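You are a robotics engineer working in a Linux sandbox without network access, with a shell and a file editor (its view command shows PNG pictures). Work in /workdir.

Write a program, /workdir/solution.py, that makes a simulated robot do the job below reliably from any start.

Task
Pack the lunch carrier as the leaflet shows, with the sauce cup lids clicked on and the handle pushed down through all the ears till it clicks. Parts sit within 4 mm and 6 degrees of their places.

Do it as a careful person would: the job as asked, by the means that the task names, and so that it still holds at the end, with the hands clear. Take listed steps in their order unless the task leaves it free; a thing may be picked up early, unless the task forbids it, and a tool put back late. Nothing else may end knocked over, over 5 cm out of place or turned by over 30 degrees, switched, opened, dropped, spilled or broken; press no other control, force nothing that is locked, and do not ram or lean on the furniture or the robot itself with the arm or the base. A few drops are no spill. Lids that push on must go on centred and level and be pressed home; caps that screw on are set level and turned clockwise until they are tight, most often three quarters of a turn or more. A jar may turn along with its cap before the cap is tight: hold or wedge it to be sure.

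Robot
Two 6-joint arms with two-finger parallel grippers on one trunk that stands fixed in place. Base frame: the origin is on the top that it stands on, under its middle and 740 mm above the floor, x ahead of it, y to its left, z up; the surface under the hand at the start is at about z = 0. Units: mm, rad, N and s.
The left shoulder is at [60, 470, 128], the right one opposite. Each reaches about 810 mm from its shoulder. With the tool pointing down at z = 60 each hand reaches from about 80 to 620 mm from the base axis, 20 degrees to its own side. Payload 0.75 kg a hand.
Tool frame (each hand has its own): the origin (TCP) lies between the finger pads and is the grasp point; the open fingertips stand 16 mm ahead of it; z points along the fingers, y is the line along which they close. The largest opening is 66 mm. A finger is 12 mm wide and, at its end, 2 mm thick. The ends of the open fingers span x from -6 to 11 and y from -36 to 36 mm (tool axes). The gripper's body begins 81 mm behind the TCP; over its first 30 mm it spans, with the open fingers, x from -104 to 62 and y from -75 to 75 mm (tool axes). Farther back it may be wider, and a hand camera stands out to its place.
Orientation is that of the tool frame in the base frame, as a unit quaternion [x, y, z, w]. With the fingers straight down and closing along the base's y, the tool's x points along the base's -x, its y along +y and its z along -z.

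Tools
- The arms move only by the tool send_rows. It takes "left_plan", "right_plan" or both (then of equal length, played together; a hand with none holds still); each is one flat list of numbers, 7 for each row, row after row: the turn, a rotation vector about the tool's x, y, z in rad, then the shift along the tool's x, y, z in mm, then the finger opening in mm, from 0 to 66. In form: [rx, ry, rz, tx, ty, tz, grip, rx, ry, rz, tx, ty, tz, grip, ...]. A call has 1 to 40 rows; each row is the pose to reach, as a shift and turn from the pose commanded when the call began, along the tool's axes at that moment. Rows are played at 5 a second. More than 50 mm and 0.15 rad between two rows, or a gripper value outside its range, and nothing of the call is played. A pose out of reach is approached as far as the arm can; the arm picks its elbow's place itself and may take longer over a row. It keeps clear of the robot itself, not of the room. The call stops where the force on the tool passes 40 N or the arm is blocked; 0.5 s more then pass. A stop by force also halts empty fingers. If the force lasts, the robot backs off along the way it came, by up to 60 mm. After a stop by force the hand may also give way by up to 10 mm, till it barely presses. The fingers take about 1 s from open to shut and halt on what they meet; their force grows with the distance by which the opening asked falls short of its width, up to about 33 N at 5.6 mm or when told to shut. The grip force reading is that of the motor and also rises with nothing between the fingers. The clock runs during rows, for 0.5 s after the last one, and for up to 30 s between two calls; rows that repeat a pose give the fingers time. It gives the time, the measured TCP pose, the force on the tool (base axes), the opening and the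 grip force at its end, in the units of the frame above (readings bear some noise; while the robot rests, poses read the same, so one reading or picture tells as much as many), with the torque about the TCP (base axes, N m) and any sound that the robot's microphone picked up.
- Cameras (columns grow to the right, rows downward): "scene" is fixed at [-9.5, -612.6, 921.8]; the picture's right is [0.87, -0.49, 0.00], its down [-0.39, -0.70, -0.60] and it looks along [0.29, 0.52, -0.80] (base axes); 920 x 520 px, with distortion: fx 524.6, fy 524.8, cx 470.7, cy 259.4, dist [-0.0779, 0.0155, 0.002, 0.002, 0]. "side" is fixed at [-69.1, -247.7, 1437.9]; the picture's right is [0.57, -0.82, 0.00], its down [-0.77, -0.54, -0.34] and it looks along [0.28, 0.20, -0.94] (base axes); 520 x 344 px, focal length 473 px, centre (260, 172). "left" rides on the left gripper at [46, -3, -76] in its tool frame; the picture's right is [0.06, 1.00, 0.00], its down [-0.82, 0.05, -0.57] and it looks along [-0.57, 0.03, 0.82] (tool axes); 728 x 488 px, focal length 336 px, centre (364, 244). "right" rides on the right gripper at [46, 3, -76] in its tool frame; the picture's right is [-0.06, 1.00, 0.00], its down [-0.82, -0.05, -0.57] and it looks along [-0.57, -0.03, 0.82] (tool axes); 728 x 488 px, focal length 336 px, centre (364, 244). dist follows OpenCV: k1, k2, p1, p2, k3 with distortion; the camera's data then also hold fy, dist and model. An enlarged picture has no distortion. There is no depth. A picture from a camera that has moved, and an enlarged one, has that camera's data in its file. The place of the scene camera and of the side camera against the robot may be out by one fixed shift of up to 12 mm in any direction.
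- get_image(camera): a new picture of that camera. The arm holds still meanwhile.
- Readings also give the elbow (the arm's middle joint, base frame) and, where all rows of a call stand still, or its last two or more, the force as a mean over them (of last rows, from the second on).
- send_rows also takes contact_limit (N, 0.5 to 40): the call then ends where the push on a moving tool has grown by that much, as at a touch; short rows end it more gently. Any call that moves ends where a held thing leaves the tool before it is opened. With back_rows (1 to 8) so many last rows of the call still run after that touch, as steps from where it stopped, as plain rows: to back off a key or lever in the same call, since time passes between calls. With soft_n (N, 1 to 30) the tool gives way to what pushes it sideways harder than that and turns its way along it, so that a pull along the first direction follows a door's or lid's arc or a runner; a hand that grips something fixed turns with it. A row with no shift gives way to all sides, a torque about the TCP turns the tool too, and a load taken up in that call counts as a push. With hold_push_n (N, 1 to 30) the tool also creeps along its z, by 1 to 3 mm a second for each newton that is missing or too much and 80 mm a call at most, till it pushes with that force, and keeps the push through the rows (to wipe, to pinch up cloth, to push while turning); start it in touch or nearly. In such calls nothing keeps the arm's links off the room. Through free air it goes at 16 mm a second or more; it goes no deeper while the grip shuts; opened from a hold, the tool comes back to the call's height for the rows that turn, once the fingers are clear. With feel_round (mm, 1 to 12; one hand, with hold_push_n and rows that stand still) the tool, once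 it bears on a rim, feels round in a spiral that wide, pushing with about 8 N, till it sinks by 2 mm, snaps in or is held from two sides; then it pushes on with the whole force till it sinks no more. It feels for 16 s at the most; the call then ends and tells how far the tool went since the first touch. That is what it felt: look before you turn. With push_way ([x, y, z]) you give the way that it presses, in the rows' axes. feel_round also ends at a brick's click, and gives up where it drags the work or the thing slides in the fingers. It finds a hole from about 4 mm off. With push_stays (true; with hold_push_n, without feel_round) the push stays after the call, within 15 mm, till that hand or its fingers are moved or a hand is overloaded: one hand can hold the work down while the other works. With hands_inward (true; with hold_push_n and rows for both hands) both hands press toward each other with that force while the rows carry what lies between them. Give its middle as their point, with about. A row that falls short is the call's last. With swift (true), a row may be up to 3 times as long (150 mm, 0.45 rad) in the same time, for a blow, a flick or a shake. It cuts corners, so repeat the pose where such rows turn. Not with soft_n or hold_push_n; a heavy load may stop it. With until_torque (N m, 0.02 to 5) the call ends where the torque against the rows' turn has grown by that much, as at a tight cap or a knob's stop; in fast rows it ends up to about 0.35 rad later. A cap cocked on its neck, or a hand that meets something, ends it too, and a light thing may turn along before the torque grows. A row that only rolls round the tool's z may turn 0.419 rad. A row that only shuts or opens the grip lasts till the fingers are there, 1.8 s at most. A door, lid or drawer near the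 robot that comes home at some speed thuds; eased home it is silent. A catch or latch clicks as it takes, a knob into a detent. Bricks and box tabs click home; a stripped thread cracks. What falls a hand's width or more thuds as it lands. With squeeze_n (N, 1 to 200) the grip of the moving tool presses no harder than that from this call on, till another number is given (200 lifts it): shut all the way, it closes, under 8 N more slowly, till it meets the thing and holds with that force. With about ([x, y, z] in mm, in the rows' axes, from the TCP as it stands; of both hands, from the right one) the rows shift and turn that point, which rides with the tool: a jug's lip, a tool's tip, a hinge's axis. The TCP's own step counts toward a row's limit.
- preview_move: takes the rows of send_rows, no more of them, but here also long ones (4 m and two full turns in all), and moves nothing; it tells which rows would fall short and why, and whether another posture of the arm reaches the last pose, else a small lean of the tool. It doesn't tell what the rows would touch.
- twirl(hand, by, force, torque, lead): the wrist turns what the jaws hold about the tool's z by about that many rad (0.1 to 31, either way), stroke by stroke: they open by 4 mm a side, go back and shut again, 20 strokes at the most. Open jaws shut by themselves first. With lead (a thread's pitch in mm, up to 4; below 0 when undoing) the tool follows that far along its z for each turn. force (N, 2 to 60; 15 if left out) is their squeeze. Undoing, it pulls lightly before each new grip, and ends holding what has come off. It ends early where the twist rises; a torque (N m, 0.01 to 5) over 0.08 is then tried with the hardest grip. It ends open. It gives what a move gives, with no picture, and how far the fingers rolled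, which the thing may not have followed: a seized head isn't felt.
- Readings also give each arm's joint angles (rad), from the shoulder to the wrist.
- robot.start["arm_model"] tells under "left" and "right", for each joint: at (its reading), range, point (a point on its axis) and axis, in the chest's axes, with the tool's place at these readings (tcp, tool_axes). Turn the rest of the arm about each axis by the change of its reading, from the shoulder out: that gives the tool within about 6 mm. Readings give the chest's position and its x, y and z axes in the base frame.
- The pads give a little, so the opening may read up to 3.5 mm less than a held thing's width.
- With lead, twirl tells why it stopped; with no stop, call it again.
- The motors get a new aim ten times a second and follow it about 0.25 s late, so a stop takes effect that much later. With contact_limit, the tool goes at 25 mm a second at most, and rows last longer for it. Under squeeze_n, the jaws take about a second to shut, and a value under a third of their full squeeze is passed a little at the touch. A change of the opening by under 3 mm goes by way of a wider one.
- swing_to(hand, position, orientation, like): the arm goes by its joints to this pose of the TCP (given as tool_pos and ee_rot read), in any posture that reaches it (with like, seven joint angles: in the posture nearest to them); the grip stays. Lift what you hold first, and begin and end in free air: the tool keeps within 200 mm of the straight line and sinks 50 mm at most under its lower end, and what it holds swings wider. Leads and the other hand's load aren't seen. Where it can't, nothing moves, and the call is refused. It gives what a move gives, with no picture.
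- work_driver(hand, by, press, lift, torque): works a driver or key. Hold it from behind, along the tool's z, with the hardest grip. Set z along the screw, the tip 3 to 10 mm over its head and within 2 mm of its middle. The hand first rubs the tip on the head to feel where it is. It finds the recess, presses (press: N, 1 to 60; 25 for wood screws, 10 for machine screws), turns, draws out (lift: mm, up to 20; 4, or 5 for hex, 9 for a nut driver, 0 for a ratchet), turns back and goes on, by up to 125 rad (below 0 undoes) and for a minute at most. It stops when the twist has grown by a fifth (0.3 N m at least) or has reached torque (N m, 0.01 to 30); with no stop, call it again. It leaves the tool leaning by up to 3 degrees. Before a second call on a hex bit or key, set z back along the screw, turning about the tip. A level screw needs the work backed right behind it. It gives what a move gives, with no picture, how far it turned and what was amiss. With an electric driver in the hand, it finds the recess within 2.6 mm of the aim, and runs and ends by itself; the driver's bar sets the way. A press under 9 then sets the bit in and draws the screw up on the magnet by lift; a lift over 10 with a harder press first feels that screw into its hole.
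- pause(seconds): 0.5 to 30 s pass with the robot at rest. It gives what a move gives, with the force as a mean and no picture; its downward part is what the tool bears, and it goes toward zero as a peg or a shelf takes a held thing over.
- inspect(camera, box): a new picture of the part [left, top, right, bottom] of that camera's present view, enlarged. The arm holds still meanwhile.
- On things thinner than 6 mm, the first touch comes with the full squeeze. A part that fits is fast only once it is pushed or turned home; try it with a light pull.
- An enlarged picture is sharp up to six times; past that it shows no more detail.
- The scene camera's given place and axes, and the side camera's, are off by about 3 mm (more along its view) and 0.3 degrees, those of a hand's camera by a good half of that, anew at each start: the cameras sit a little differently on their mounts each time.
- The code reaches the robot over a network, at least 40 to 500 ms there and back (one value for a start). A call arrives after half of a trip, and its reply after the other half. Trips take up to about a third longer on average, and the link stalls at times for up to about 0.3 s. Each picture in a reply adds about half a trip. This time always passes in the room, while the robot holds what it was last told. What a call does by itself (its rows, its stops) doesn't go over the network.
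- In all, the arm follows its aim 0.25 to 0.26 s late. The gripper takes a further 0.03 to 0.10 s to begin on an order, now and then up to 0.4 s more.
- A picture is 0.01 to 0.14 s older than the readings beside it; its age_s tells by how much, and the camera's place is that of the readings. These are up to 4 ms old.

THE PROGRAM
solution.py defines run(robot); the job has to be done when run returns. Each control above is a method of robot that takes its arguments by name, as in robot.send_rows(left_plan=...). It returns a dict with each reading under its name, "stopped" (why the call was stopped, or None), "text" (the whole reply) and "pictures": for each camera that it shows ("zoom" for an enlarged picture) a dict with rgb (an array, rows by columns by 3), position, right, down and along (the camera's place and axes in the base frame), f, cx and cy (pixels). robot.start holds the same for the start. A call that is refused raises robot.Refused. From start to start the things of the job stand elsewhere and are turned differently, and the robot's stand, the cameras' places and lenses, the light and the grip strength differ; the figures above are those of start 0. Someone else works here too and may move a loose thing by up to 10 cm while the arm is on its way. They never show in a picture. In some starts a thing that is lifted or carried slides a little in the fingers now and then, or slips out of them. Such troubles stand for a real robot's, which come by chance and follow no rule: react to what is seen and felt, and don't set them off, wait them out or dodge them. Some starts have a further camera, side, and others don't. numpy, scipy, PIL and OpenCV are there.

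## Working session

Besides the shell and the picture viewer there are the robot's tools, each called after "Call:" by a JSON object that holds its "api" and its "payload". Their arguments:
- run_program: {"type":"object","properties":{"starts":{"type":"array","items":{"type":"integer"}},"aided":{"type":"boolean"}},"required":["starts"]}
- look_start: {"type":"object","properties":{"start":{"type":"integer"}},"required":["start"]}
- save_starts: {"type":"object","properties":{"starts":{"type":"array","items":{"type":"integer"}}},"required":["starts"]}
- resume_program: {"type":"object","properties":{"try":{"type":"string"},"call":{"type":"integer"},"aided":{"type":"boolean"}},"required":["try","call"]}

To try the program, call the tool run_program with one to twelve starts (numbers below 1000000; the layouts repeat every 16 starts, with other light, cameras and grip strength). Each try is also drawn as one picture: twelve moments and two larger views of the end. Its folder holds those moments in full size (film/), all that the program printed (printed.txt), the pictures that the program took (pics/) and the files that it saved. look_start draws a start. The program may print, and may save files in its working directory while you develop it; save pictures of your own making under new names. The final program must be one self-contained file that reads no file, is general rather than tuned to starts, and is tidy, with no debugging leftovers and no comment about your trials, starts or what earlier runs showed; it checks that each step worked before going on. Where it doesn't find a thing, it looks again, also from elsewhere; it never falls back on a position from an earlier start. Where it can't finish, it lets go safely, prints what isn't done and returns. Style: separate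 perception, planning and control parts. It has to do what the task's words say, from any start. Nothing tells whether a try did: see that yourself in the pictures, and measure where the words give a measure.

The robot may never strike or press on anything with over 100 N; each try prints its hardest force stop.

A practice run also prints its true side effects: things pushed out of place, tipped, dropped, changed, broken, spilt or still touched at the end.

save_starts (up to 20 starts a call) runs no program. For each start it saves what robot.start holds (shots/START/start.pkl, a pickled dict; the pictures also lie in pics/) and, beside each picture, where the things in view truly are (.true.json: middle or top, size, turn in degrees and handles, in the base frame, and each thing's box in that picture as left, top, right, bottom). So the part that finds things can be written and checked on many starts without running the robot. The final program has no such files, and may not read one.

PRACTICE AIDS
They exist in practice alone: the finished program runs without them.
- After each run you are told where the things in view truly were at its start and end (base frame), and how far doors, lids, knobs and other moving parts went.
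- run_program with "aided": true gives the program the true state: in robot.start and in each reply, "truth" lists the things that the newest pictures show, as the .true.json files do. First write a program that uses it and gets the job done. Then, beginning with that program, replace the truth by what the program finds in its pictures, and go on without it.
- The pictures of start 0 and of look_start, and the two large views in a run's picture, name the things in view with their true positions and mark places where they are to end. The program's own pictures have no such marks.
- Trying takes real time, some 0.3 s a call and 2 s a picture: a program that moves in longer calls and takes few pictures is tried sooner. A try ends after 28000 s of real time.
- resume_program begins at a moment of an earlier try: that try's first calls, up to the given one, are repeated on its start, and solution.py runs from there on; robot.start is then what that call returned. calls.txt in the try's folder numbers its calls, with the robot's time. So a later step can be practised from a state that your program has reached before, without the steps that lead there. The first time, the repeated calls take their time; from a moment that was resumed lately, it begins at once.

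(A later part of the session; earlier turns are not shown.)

Call:
{"api": "run_program", "payload": {"starts": [77,88,89,90,91,92,93,94,95,96,97,98]}}

```text
start 77: the program ran to its end; ended at 794 s after 429 calls; force stops 0; side effects: none; picture: runs/043_start77/film.png
truly, at the start (base frame, mm): teal tin middle [230.0, -63.0, 26.0], turned 143.0 degrees; cream tin middle [293.0, 119.0, 26.0], turned 96.0 degrees; yellow tin middle [453.0, 68.0, 26.0], turned -104.0 degrees; tin lid middle [522.0, -352.0, 17.0], turned -52.0 degrees; sauce cup middle [283.0, 382.0, 16.0], turned -135.0 degrees; spring roll middle [57.0, -104.0, 13.0], turned 44.0 degrees; sauce cup middle [325.0, 237.0, 16.0], turned -6.0 degrees; spring roll middle [382.0, -359.0, 13.0], turned 74.0 degrees; sauce cup lid middle [433.0, 391.0, 6.0], turned 147.0 degrees; sauce cup lid middle [73.0, 257.0, 6.0], turned 23.0 degrees; carrier handle middle [438.0, -151.0, 107.0], turned -82.0 degrees; square dish middle [257.0, -245.0, 4.0], turned -90.0 degrees; leaflet middle [651.0, 231.0, 133.0], turned -87.0 degrees
truly, at the end (base frame, mm): teal tin middle [203.0, -24.0, 26.0], turned 164.0 degrees; cream tin middle [202.0, -25.0, 72.0], turned 165.0 degrees; yellow tin middle [201.0, -25.0, 118.0], turned 165.0 degrees; tin lid middle [201.0, -23.0, 155.0], turned 11.0 degrees; sauce cup middle [195.0, -51.0, 23.0], turned 133.0 degrees; spring roll middle [195.0, -48.0, 66.0], turned 164.0 degrees; sauce cup middle [211.0, 3.0, 23.0], turned 8.0 degrees; spring roll middle [210.0, -1.0, 66.0], turned 164.0 degrees; sauce cup lid middle [195.0, -51.0, 36.0], turned 53.0 degrees; sauce cup lid middle [211.0, 3.0, 36.0], turned 7.0 degrees; carrier handle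 middle [203.0, -24.0, 117.0], turned -15.0 degrees; square dish middle [257.0, -245.0, 4.0], turned -90.0 degrees; handle holder middle [439.0, -151.0, 25.0], turned -82.0 degrees

start 88: the program ran to its end; ended at 1265 s after 611 calls; force stops 0; side effects: none; picture: runs/043_start88/film.png
truly, at the start (base frame, mm): teal tin middle [163.0, -78.0, 26.0], turned 156.0 degrees; cream tin middle [151.0, 106.0, 26.0], turned -103.0 degrees; yellow tin middle [448.0, 121.0, 26.0], turned 131.0 degrees; tin lid middle [449.0, -334.0, 17.0], turned 93.0 degrees; sauce cup middle [166.0, 320.0, 16.0], turned -126.0 degrees; spring roll middle [96.0, -226.0, 13.0], turned -164.0 degrees; sauce cup middle [375.0, 315.0, 16.0], turned 108.0 degrees; spring roll middle [312.0, -260.0, 17.0], turned -70.0 degrees; sauce cup lid middle [474.0, 325.0, 6.0], turned -7.0 degrees; sauce cup lid middle [280.0, 204.0, 6.0], turned 168.0 degrees; carrier handle middle [483.0, -152.0, 107.0], turned -108.0 degrees; square dish middle [271.0, -252.0, 4.0], turned -89.0 degrees; leaflet middle [674.0, 203.0, 133.0], turned -91.0 degrees
truly, at the end (base frame, mm): teal tin middle [255.0, -21.0, 26.0], turned -24.0 degrees; cream tin middle [255.0, -21.0, 72.0], turned -23.0 degrees; yellow tin middle [256.0, -20.0, 118.0], turned 158.0 degrees; tin lid middle [257.0, -20.0, 155.0], turned 114.0 degrees; sauce cup middle [266.0, 4.0, 23.0], turned -179.0 degrees; spring roll middle [245.0, -43.0, 66.0], turned -24.0 degrees; sauce cup middle [244.0, -46.0, 23.0], turned 34.0 degrees; spring roll middle [263.0, 2.0, 66.0], turned -25.0 degrees; sauce cup lid middle [266.0, 4.0, 36.0], turned -104.0 degrees; sauce cup lid middle [244.0, -46.0, 36.0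], turned 100.0 degrees; carrier handle middle [255.0, -21.0, 117.0], turned -22.0 degrees; square dish middle [271.0, -252.0, 4.0], turned -89.0 degrees; handle holder middle [486.0, -152.0, 25.0], turned -108.0 degrees
Trying again: stopped in row 1 (right hand): the held thing left the tool; the commanded pose is now the measured one
Trying again: stopped in row 9 (right hand): the held thing left the tool; the commanded pose is now the measured one
Trying again: stopped in row 11 (right hand): the held thing left the tool; the commanded pose is now the measured one

start 89: the program ran to its end; ended at 657 s after 380 calls; force stops 0; side effects: none; picture: runs/043_start89/film.png
truly, at the start (base frame, mm): teal tin middle [225.0, -68.0, 26.0], turned -90.0 degrees; cream tin middle [181.0, 121.0, 26.0], turned -98.0 degrees; yellow tin middle [446.0, 74.0, 26.0], turned -147.0 degrees; tin lid middle [534.0, -383.0, 17.0], turned 112.0 degrees; sauce cup middle [163.0, 253.0, 16.0], turned -60.0 degrees; spring roll middle [293.0, -272.0, 17.0], turned -165.0 degrees; sauce cup middle [318.0, 309.0, 16.0], turned -116.0 degrees; spring roll middle [110.0, -197.0, 13.0], turned -152.0 degrees; sauce cup lid middle [236.0, 401.0, 6.0], turned 123.0 degrees; sauce cup lid middle [445.0, 218.0, 6.0], turned 153.0 degrees; carrier handle middle [427.0, -184.0, 107.0], turned -103.0 degrees; square dish middle [260.0, -229.0, 4.0], turned -81.0 degrees; leaflet middle [676.0, 158.0, 133.0], turned -89.0 degrees; handle holder middle [429.0, -185.0, 25.0], turned -103.0 degrees
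truly, at the end (base frame, mm): teal tin middle [246.0, -17.0, 26.0], turned 158.0 degrees; cream tin middle [246.0, -17.0, 72.0], turned -22.0 degrees; yellow tin middle [246.0, -17.0, 118.0], turned 158.0 degrees; tin lid middle [246.0, -17.0, 155.0], turned 166.0 degrees; sauce cup middle [236.0, -44.0, 23.0], turned -112.0 degrees; spring roll middle [255.0, 5.0, 66.0], turned -22.0 degrees; sauce cup middle [258.0, 8.0, 23.0], turned 162.0 degrees; spring roll middle [237.0, -40.0, 66.0], turned 158.0 degrees; sauce cup lid middle [236.0, -44.0, 36.0], turned -154.0 degrees; sauce cup lid middle [258.0, 8.0, 36.0], turned 101.0 degrees; carrier handle middle [246.0, -17.0, 117.0], turned -21.0 degrees; square dish middle [260.0, -229.0, 4.0], turned -81.0 degrees; handle holder middle [428.0, -185.0, 25.0], turned -103.0 degrees

start 90: the program ran to its end; ended at 1011 s after 544 calls; force stops 0; side effects: none; picture: runs/043_start90/film.png
truly, at the start (base frame, mm): teal tin middle [281.0, -92.0, 26.0], turned -88.0 degrees; cream tin middle [248.0, 104.0, 26.0], turned -73.0 degrees; yellow tin middle [462.0, 57.0, 26.0], turned -98.0 degrees; tin lid middle [415.0, -412.0, 17.0], turned -140.0 degrees; sauce cup middle [413.0, 385.0, 16.0], turned -165.0 degrees; spring roll middle [147.0, -240.0, 13.0], turned 104.0 degrees; sauce cup middle [266.0, 434.0, 16.0], turned -130.0 degrees; spring roll middle [123.0, -130.0, 13.0], turned -102.0 degrees; sauce cup lid middle [480.0, 251.0, 6.0], turned 153.0 degrees; sauce cup lid middle [355.0, 265.0, 6.0], turned -27.0 degrees; carrier handle middle [422.0, -169.0, 107.0], turned -75.0 degrees; square dish middle [257.0, -245.0, 4.0], turned -90.0 degrees; leaflet middle [662.0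, 158.0, 133.0], turned -92.0 degrees; handle holder middle [424.0, -168.0, 25.0], turned -75.0 degrees
truly, at the end (base frame, mm): teal tin middle [143.0, -3.0, 26.0], turned 169.0 degrees; cream tin middle [143.0, -5.0, 72.0], turned -10.0 degrees; yellow tin middle [143.0, -5.0, 118.0], turned 169.0 degrees; tin lid middle [143.0, -3.0, 155.0], turned -76.0 degrees; sauce cup middle [138.0, -32.0, 23.0], turned 110.0 degrees; spring roll middle [140.0, -30.0, 66.0], turned -10.0 degrees; sauce cup middle [148.0, 25.0, 23.0], turned 143.0 degrees; spring roll middle [147.0, 19.0, 66.0], turned 169.0 degrees; sauce cup lid middle [138.0, -32.0, 36.0], turned 98.0 degrees; sauce cup lid middle [148.0, 25.0, 36.0], turned -97.0 degrees; carrier handle middle [143.0, -3.0, 117.0], turned -10.0 degrees; square dish middle [257.0, -245.0, 4.0], turned -90.0 degrees; handle holder middle [423.0, -169.0, 25.0], turned -75.0 degrees
Trying again: stopped in row 10 (left hand): the held thing left the tool; the commanded pose is now the measured one
Trying again: stopped in row 11 (left hand): the held thing left the tool; the commanded pose is now the measured one
Trying again: stopped in row 11 (left hand): the held thing left the tool; the commanded pose is now the measured one

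start 91: the program ran to its end; ended at 907 s after 418 calls; force stops 0; side effects: none; picture: runs/043_start91/film.png
truly, at the start (base frame, mm): teal tin middle [224.0, -47.0, 26.0], turned 86.0 degrees; cream tin middle [125.0, 151.0, 26.0], turned 38.0 degrees; yellow tin middle [433.0, 53.0, 26.0], turned -95.0 degrees; tin lid middle [384.0, -466.0, 17.0], turned 59.0 degrees; sauce cup middle [308.0, 148.0, 16.0], turned 49.0 degrees; spring roll middle [110.0, -262.0, 13.0], turned -19.0 degrees; sauce cup middle [286.0, 415.0, 16.0], turned 162.0 degrees; spring roll middle [257.0, -235.0, 17.0], turned 162.0 degrees; sauce cup lid middle [141.0, 327.0, 6.0], turned 55.0 degrees; sauce cup lid middle [428.0, 277.0, 6.0], turned 45.0 degrees; carrier handle middle [457.0, -171.0, 107.0], turned -95.0 degrees; square dish middle [274.0, -265.0, 4.0], turned -69.0 degrees; leaflet middle [655.0, 118.0, 133.0], turned -95.0 degrees
truly, at the end (base frame, mm): teal tin middle [196.0, -16.0, 26.0], turned -17.0 degrees; cream tin middle [196.0, -17.0, 72.0], turned 163.0 degrees; yellow tin middle [195.0, -17.0, 118.0], turned 163.0 degrees; tin lid middle [194.0, -16.0, 155.0], turned 132.0 degrees; sauce cup middle [203.0, 13.0, 23.0], turned 2.0 degrees; spring roll middle [203.0, 5.0, 66.0], turned -17.0 degrees; sauce cup middle [187.0, -42.0, 23.0], turned 70.0 degrees; spring roll middle [188.0, -39.0, 66.0], turned 163.0 degrees; sauce cup lid middle [187.0, -42.0, 36.0], turned 38.0 degrees; sauce cup lid middle [203.0, 13.0, 36.0], turned -31.0 degrees; carrier handle middle [196.0, -16.0, 117.0], turned -16.0 degrees; square dish middle [274.0, -265.0, 4.0], turned -69.0 degrees; handle holder middle [460.0, -171.0, 25.0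], turned -95.0 degrees

start 92: the program ran to its end; ended at 838 s after 427 calls; force stops 0; side effects: none; picture: runs/043_start92/film.png
truly, at the start (base frame, mm): teal tin middle [206.0, -64.0, 26.0], turned 8.0 degrees; cream tin middle [180.0, 123.0, 26.0], turned -66.0 degrees; yellow tin middle [440.0, 52.0, 26.0], turned 21.0 degrees; tin lid middle [427.0, -458.0, 17.0], turned -146.0 degrees; sauce cup middle [327.0, 256.0, 16.0], turned 176.0 degrees; spring roll middle [259.0, -276.0, 17.0], turned 82.0 degrees; sauce cup middle [125.0, 254.0, 16.0], turned 179.0 degrees; spring roll middle [251.0, -404.0, 13.0], turned 158.0 degrees; sauce cup lid middle [409.0, 295.0, 6.0], turned -72.0 degrees; sauce cup lid middle [300.0, 405.0, 6.0], turned 91.0 degrees; carrier handle middle [411.0, -172.0, 107.0], turned -69.0 degrees; handle holder middle [413.0, -171.0, 25.0], turned -69.0 degrees; square dish middle [226.0, -262.0, 4.0], turned -96.0 degrees
truly, at the end (base frame, mm): teal tin middle [168.0, -30.0, 26.0], turned 166.0 degrees; cream tin middle [168.0, -31.0, 72.0], turned -14.0 degrees; yellow tin middle [169.0, -32.0, 118.0], turned -14.0 degrees; tin lid middle [169.0, -30.0, 155.0], turned -71.0 degrees; sauce cup middle [161.0, -57.0, 23.0], turned -94.0 degrees; spring roll middle [174.0, -8.0, 66.0], turned 164.0 degrees; sauce cup middle [176.0, -3.0, 23.0], turned 150.0 degrees; sauce cup lid middle [161.0, -57.0, 36.0], turned -148.0 degrees; sauce cup lid middle [176.0, -3.0, 36.0], turned 2.0 degrees; carrier handle middle [168.0, -30.0, 117.0], turned -14.0 degrees; square dish middle [226.0, -262.0, 4.0], turned -96.0 degrees; handle holder middle [413.0, -171.0, 25.0], turned -69.0 degrees

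start 93: the program ran to its end; ended at 726 s after 396 calls; force stops 0; side effects: none; picture: runs/043_start93/film.png
truly, at the start (base frame, mm): teal tin middle [230.0, -63.0, 26.0], turned 143.0 degrees; cream tin middle [293.0, 119.0, 26.0], turned 96.0 degrees; yellow tin middle [453.0, 68.0, 26.0], turned -104.0 degrees; tin lid middle [522.0, -352.0, 17.0], turned -52.0 degrees; sauce cup middle [283.0, 382.0, 16.0], turned -135.0 degrees; spring roll middle [57.0, -104.0, 13.0], turned 44.0 degrees; sauce cup middle [325.0, 237.0, 16.0], turned -6.0 degrees; spring roll middle [382.0, -359.0, 13.0], turned 74.0 degrees; sauce cup lid middle [433.0, 391.0, 6.0], turned 147.0 degrees; sauce cup lid middle [73.0, 257.0, 6.0], turned 23.0 degrees; carrier handle middle [438.0, -151.0, 107.0], turned -82.0 degrees; square dish middle [257.0, -245.0, 4.0], turned -90.0 degrees; leaflet middle [651.0, 231.0, 133.0], turned -87.0 degrees
truly, at the end (base frame, mm): teal tin middle [200.0, -21.0, 26.0], turned 163.0 degrees; cream tin middle [200.0, -21.0, 72.0], turned 164.0 degrees; yellow tin middle [200.0, -20.0, 118.0], turned 164.0 degrees; tin lid middle [199.0, -19.0, 155.0], turned 7.0 degrees; sauce cup middle [192.0, -47.0, 23.0], turned 132.0 degrees; spring roll middle [191.0, -45.0, 66.0], turned 163.0 degrees; sauce cup middle [208.0, 6.0, 23.0], turned 7.0 degrees; spring roll middle [206.0, 3.0, 66.0], turned 163.0 degrees; sauce cup lid middle [192.0, -47.0, 36.0], turned 55.0 degrees; sauce cup lid middle [208.0, 6.0, 36.0], turned 5.0 degrees; carrier handle middle [200.0, -21.0, 117.0], turned -16.0 degrees; square dish middle [257.0, -245.0, 4.0], turned -90.0 degrees; handle holder middle [440.0, -151.0, 25.0],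 turned -82.0 degrees

start 94: the program ran to its end; ended at 772 s after 446 calls; force stops 0; side effects: none; picture: runs/043_start94/film.png
truly, at the start (base frame, mm): teal tin middle [227.0, -20.0, 26.0], turned 20.0 degrees; cream tin middle [171.0, 169.0, 26.0], turned -63.0 degrees; yellow tin middle [436.0, 87.0, 26.0], turned 157.0 degrees; tin lid middle [508.0, -342.0, 17.0], turned 11.0 degrees; sauce cup middle [386.0, 290.0, 16.0], turned 111.0 degrees; spring roll middle [90.0, -166.0, 13.0], turned -29.0 degrees; sauce cup middle [314.0, 219.0, 16.0], turned -99.0 degrees; spring roll middle [73.0, -243.0, 13.0], turned -171.0 degrees; sauce cup lid middle [298.0, 330.0, 6.0], turned 57.0 degrees; sauce cup lid middle [472.0, 259.0, 6.0], turned -13.0 degrees; carrier handle middle [457.0, -109.0, 107.0], turned -98.0 degrees; leaflet middle [658.0, 235.0, 133.0], turned -95.0 degrees; square dish middle [257.0, -195.0, 4.0], turned -90.0 degrees
truly, at the end (base frame, mm): teal tin middle [204.0, -5.0, 26.0], turned -17.0 degrees; cream tin middle [204.0, -5.0, 72.0], turned -17.0 degrees; yellow tin middle [203.0, -5.0, 118.0], turned 145.0 degrees; tin lid middle [203.0, -5.0, 155.0], turned 68.0 degrees; sauce cup middle [212.0, 21.0, 23.0], turned 4.0 degrees; spring roll middle [211.0, 19.0, 66.0], turned 160.0 degrees; sauce cup middle [195.0, -31.0, 23.0], turned 168.0 degrees; spring roll middle [196.0, -27.0, 66.0], turned 163.0 degrees; sauce cup lid middle [212.0, 21.0, 36.0], turned -75.0 degrees; sauce cup lid middle [195.0, -31.0, 36.0], turned -59.0 degrees; carrier handle middle [204.0, -5.0, 117.0], turned -17.0 degrees; square dish middle [257.0, -195.0, 4.0], turned -90.0 degrees
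Trying again: the fingers did not close on the sauce cup lid
Trying again: the carrier handle is not to be seen

start 95: the program ran to its end; ended at 787 s after 418 calls; force stops 0; side effects: none; picture: runs/043_start95/film.png
truly, at the start (base frame, mm): teal tin middle [220.0, 35.0, 26.0], turned -42.0 degrees; cream tin middle [221.0, 222.0, 26.0], turned 82.0 degrees; yellow tin middle [423.0, 127.0, 26.0], turned 171.0 degrees; tin lid middle [463.0, -246.0, 17.0], turned 7.0 degrees; sauce cup middle [291.0, 454.0, 16.0], turned 11.0 degrees; spring roll middle [182.0, -233.0, 13.0], turned 1.0 degrees; sauce cup middle [392.0, 338.0, 16.0], turned 88.0 degrees; spring roll middle [319.0, -287.0, 13.0], turned -8.0 degrees; sauce cup lid middle [418.0, 430.0, 6.0], turned 157.0 degrees; sauce cup lid middle [110.0, 309.0, 6.0], turned 92.0 degrees; carrier handle middle [423.0, -66.0, 107.0], turned -77.0 degrees
truly, at the end (base frame, mm): teal tin middle [197.0, -5.0, 26.0], turned -17.0 degrees; cream tin middle [197.0, -6.0, 72.0], turned 163.0 degrees; yellow tin middle [197.0, -6.0, 118.0], turned 163.0 degrees; tin lid middle [196.0, -4.0, 155.0], turned 65.0 degrees; sauce cup middle [189.0, -31.0, 23.0], turned -95.0 degrees; spring roll middle [189.0, -28.0, 66.0], turned 163.0 degrees; sauce cup middle [205.0, 21.0, 23.0], turned 42.0 degrees; spring roll middle [205.0, 16.0, 66.0], turned 162.0 degrees; sauce cup lid middle [205.0, 21.0, 36.0], turned 52.0 degrees; sauce cup lid middle [189.0, -31.0, 36.0], turned 60.0 degrees; carrier handle middle [197.0, -5.0, 117.0], turned -17.0 degrees; square dish middle [257.0, -145.0, 4.0], turned -90.0 degrees

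start 96: the program ran to its end; ended at 708 s after 414 calls; force stops 0; side effects: none; picture: runs/043_start96/film.png
truly, at the start (base frame, mm): teal tin middle [260.0, -72.0, 26.0], turned -88.0 degrees; cream tin middle [165.0, 95.0, 26.0], turned -6.0 degrees; yellow tin middle [456.0, 54.0, 26.0], turned 3.0 degrees; tin lid middle [348.0, -469.0, 17.0], turned 148.0 degrees; sauce cup middle [366.0, 218.0, 16.0], turned -105.0 degrees; spring roll middle [118.0, -153.0, 13.0], turned -95.0 degrees; sauce cup middle [269.0, 288.0, 16.0], turned -45.0 degrees; spring roll middle [353.0, -212.0, 13.0], turned -100.0 degrees; sauce cup lid middle [400.0, 394.0, 6.0], turned 11.0 degrees; sauce cup lid middle [497.0, 193.0, 6.0], turned 117.0 degrees; carrier handle middle [446.0, -195.0, 107.0], turned -82.0 degrees; square dish middle [257.0, -245.0, 4.0], turned -90.0 degrees; leaflet middle [665.0, 182.0, 133.0], turned -87.0 degrees; handle holder middle [449.0, -195.0, 25.0], turned -82.0 degrees
truly, at the end (base frame, mm): teal tin middle [278.0, -11.0, 26.0], turned -25.0 degrees; cream tin middle [278.0, -12.0, 72.0], turned -25.0 degrees; yellow tin middle [277.0, -13.0, 118.0], turned -24.0 degrees; tin lid middle [278.0, -12.0, 155.0], turned -147.0 degrees; sauce cup middle [265.0, -36.0, 23.0], turned -175.0 degrees; spring roll middle [268.0, -34.0, 66.0], turned -25.0 degrees; sauce cup middle [291.0, 14.0, 23.0], turned -115.0 degrees; spring roll middle [288.0, 10.0, 66.0], turned -25.0 degrees; sauce cup lid middle [291.0, 14.0, 36.0], turned -80.0 degrees; sauce cup lid middle [265.0, -36.0, 36.0], turned 93.0 degrees; carrier handle middle [278.0, -11.0, 117.0], turned -24.0 degrees; square dish middle [257.0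, -245.0, 4.0], turned -90.0 degrees; handle holder middle [447.0, -195.0, 25.0], turned -82.0 degrees

start 97: the program ran to its end; ended at 789 s after 388 calls; force stops 0; side effects: none; picture: runs/043_start97/film.png
truly, at the start (base frame, mm): teal tin middle [278.0, 42.0, 26.0], turned -99.0 degrees; cream tin middle [198.0, 241.0, 26.0], turned 113.0 degrees; yellow tin middle [372.0, 230.0, 26.0], turned 97.0 degrees; tin lid middle [429.0, -245.0, 17.0], turned 5.0 degrees; sauce cup middle [444.0, 401.0, 16.0], turned -25.0 degrees; spring roll middle [176.0, -303.0, 13.0], turned -54.0 degrees; sauce cup middle [516.0, 321.0, 16.0], turned 67.0 degrees; spring roll middle [118.0, -79.0, 13.0], turned 0.0 degrees; sauce cup lid middle [272.0, 392.0, 6.0], turned -132.0 degrees; sauce cup lid middle [407.0, 524.0, 6.0], turned -51.0 degrees; carrier handle middle [489.0, -66.0, 107.0], turned -67.0 degrees
truly, at the end (base frame, mm): teal tin middle [236.0, 3.0, 26.0], turned -20.0 degrees; cream tin middle [236.0, 4.0, 72.0], turned 160.0 degrees; yellow tin middle [236.0, 3.0, 118.0], turned 160.0 degrees; tin lid middle [236.0, 5.0, 155.0], turned 60.0 degrees; sauce cup middle [245.0, 29.0, 23.0], turned -121.0 degrees; spring roll middle [228.0, -18.0, 66.0], turned 160.0 degrees; sauce cup middle [225.0, -25.0, 23.0], turned 106.0 degrees; spring roll middle [245.0, 27.0, 66.0], turned 160.0 degrees; sauce cup lid middle [245.0, 29.0, 36.0], turned 133.0 degrees; sauce cup lid middle [225.0, -25.0, 36.0], turned -176.0 degrees; carrier handle middle [236.0, 3.0, 117.0], turned -20.0 degrees; square dish middle [257.0, -145.0, 4.0], turned -90.0 degrees

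start 98: the program ran to its end; ended at 702 s after 381 calls; force stops 0; side effects: none; picture: runs/043_start98/film.png
truly, at the start (base frame, mm): teal tin middle [261.0, -38.0, 26.0], turned -94.0 degrees; cream tin middle [95.0, 154.0, 26.0], turned -96.0 degrees; yellow tin middle [467.0, 74.0, 26.0], turned 178.0 degrees; tin lid middle [297.0, -415.0, 17.0], turned -145.0 degrees; sauce cup middle [326.0, 311.0, 16.0], turned 104.0 degrees; spring roll middle [147.0, -329.0, 13.0], turned 26.0 degrees; sauce cup middle [320.0, 142.0, 16.0], turned -54.0 degrees; spring roll middle [127.0, -151.0, 13.0], turned 17.0 degrees; sauce cup lid middle [438.0, 294.0, 6.0], turned -97.0 degrees; sauce cup lid middle [453.0, 193.0, 6.0], turned 42.0 degrees; carrier handle middle [416.0, -135.0, 107.0], turned -73.0 degrees; handle holder middle [419.0, -134.0, 25.0], turned -73.0 degrees; square dish middle [257.0, -245.0, 4.0], turned -90.0 degrees
truly, at the end (base frame, mm): teal tin middle [192.0, -1.0, 26.0], turned -16.0 degrees; cream tin middle [191.0, -1.0, 72.0], turned -16.0 degrees; yellow tin middle [191.0, 0.0, 118.0], turned 165.0 degrees; tin lid middle [192.0, 1.0, 155.0], turned -82.0 degrees; sauce cup middle [199.0, 27.0, 23.0], turned 29.0 degrees; spring roll middle [185.0, -25.0, 66.0], turned 164.0 degrees; sauce cup middle [183.0, -28.0, 23.0], turned -100.0 degrees; spring roll middle [197.0, 22.0, 66.0], turned -16.0 degrees; sauce cup lid middle [199.0, 27.0, 36.0], turned -173.0 degrees; sauce cup lid middle [183.0, -28.0, 36.0], turned 12.0 degrees; carrier handle middle [192.0, -1.0, 117.0], turned -16.0 degrees; square dish middle [257.0, -245.0, 4.0], turned -90.0 degrees; handle holder middle [417.0, -135.0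, 25.0], turned -72.0 degrees
```

View /workdir/runs/043_start94/film.png

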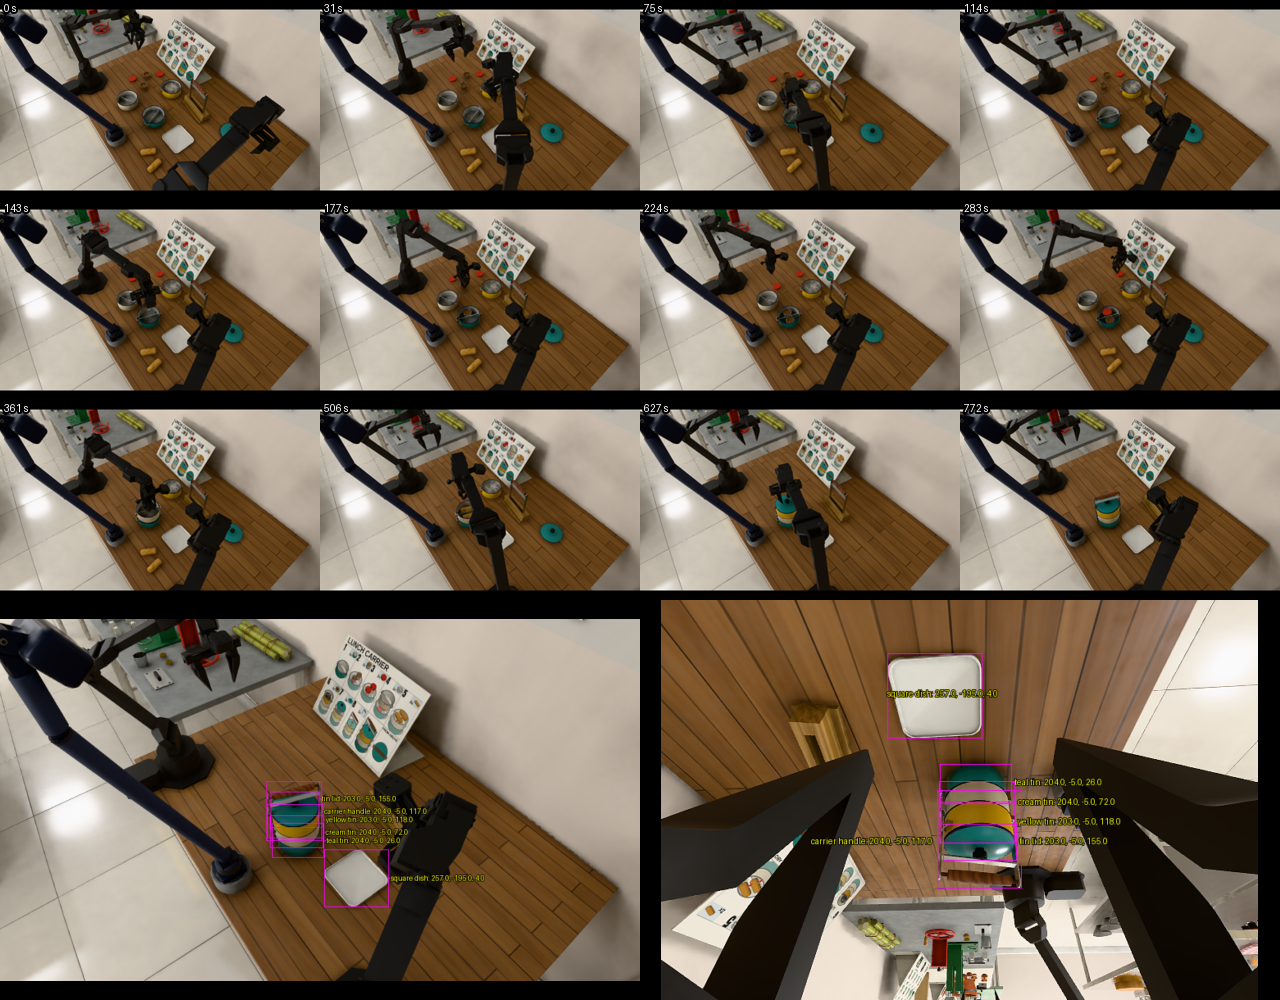

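```bash
cd /workdir; cat dev/t37.py; ls runs/043_start94/pics/*.png | xargs -n1 basename | tail -62 | tr '\n' ' '; tail -n +325 runs/043_start94/calls.txt | cut -c1-60 | awk '{printf "%s | ", $0}' | cut -c1-6000
```

```text
exec(open('dev/base.py').read())
ims = []
for a in sys.argv[2:]:
    if '_' in a: s = a; continue
    f = glob.glob('runs/%s/pics/%03d_*.png' % (s.replace('_', '_start'), int(a)))[0]
    ims.append(label(cv2.resize(cv2.imread(f)[..., ::-1], (300, 200), interpolation=cv2.INTER_AREA), s[4:] + ' ' + a))
sheet(ims, int(sys.argv[1]))
292_zoom.png 299_right.png 300_zoom.png 303_right.png 306_right.png 315_right.png 316_zoom.png 323_right.png 324_zoom.png 331_right.png 332_zoom.png 335_right.png 338_left.png 341_left.png 352_left.png 353_zoom.png 358_left.png 359_zoom.png 366_right.png 369_left.png 370_zoom.png 373_left.png 376_right.png 379_right.png 390_right.png 391_zoom.png 394_right.png 395_zoom.png 402_right.png 403_zoom.png 406_right.png 407_zoom.png 408_zoom.png 409_zoom.png 410_zoom.png 412_left.png 414_right.png 417_left.png 419_right.png 422_left.png 425_right.png 428_left.png 430_right.png 433_left.png 435_right.png 438_left.png 440_right.png 443_left.png 446_right.png 450_right.png 460_left.png 461_zoom.png 464_left.png 465_zoom.png 469_left.png 470_zoom.png 473_right.png 474_zoom.png 487_left.png 489_right.png 490_zoom.png 493_right.png 325 573.9 s send_rows | 326 575.0 s pause | 327 575.1 s get_image | 328 575.4 s inspect | 329 579.7 s send_rows | 330 580.8 s pause | 331 580.9 s get_image | 332 585.4 s send_rows | 333 586.5 s pause | 334 586.6 s get_image | 335 589.4 s send_rows | 336 590.4 s pause | 337 590.5 s get_image | 338 591.9 s send_rows | 339 593.9 s send_rows | 340 596.1 s send_rows | 341 599.3 s send_rows | 342 600.7 s send_rows |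 343 603.5 s send_rows | 344 613.0 s send_rows | 345 617.5 s send_rows | 346 618.5 s pause | 347 618.6 s get_image | 348 618.9 s inspect | 349 621.4 s send_rows | 350 622.5 s pause | 351 622.6 s get_image | 352 622.8 s inspect | 353 624.9 s send_rows | 354 627.1 s send_rows | 355 629.8 s send_rows | 356 632.0 s send_rows | 357 633.1 s pause | 358 633.2 s get_image | 359 633.4 s inspect | 360 636.8 s send_rows | 361 637.9 s pause | 362 638.0 s get_image | 363 638.3 s inspect | 364 638.5 s inspect | 365 638.6 s inspect | 366 638.8 s inspect | 367 640.0 s pause | 368 640.1 s get_image | 369 641.3 s pause | 370 641.4 s get_image | 371 650.2 s send_rows | 372 651.3 s pause | 373 651.4 s get_image | 374 652.6 s pause | 375 652.7 s get_image | 376 657.7 s send_rows | 377 658.8 s pause | 378 658.9 s get_image | 379 660.1 s pause | 380 660.2 s get_image | 381 663.9 s send_rows | 382 665.0 s pause | 383 665.1 s get_image | 384 666.3 s pause | 385 666.4 s get_image | 386 671.5 s send_rows | 387 672.5 s pause | 388 672.6 s get_image | 389 673.9 s pause | 390 674.0 s get_image | 391 678.4 s send_rows | 392 679.5 s pause | 393 679.6 s get_image | 394 680.9 s pause | 395 681.0 s get_image | 396 686.7 s send_rows | 397 687.8 s pause | 398 687.9 s get_image | 399 692.7 s send_rows | 400 693.8 s pause | 401 693.9 s get_image | 402 696.7 s send_rows | 403 697.8 s pause | 404 697.9 s get_image | 405 699.6 s send_rows | 406 701.8 s send_rows | 407 704.0 s send_rows | 408 705.7 s send_rows | 409 708.7 s send_rows | 410 717.5 s send_rows | 411 721.3 s send_rows | 412 724.4 s send_rows | 413 725.5 s pause | 414 725.6 s get_image | 415 725.9 s inspect | 416 730.4 s send_rows | 417 731.5 s pause | 418 731.6 s get_image | 419 731.8 s inspect | 420 734.8 s send_rows | 421 735.9 s pause | 422 735.9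 s get_image | 423 736.2 s inspect | 424 738.5 s send_rows | 425 739.6 s pause | 426 739.7 s get_image | 427 740.0 s inspect | 428 742.5 s send_rows | 429 744.7 s send_rows | 430 746.9 s send_rows | 431 749.1 s send_rows | 432 751.5 s send_rows | 433 753.6 s send_rows | 434 755.2 s send_rows | 435 756.8 s send_rows | 436 758.6 s send_rows | 437 761.2 s send_rows | 438 763.7 s send_rows | 439 764.8 s pause | 440 764.9 s get_image | 441 766.1 s pause | 442 766.2 s get_image | 443 766.4 s inspect | 444 770.8 s send_rows | 445 771.9 s pause | 446 772.0 s get_image | 
```

```bash
cd /workdir; python3 dev/t37.py 5 043_94 303 306 315 316 323 324 331 332 335 352 353 358 359 366 369 370 390 391 394 395 402 403 406 461 465 470 474 490 446 450
```

```text
(no output)
```

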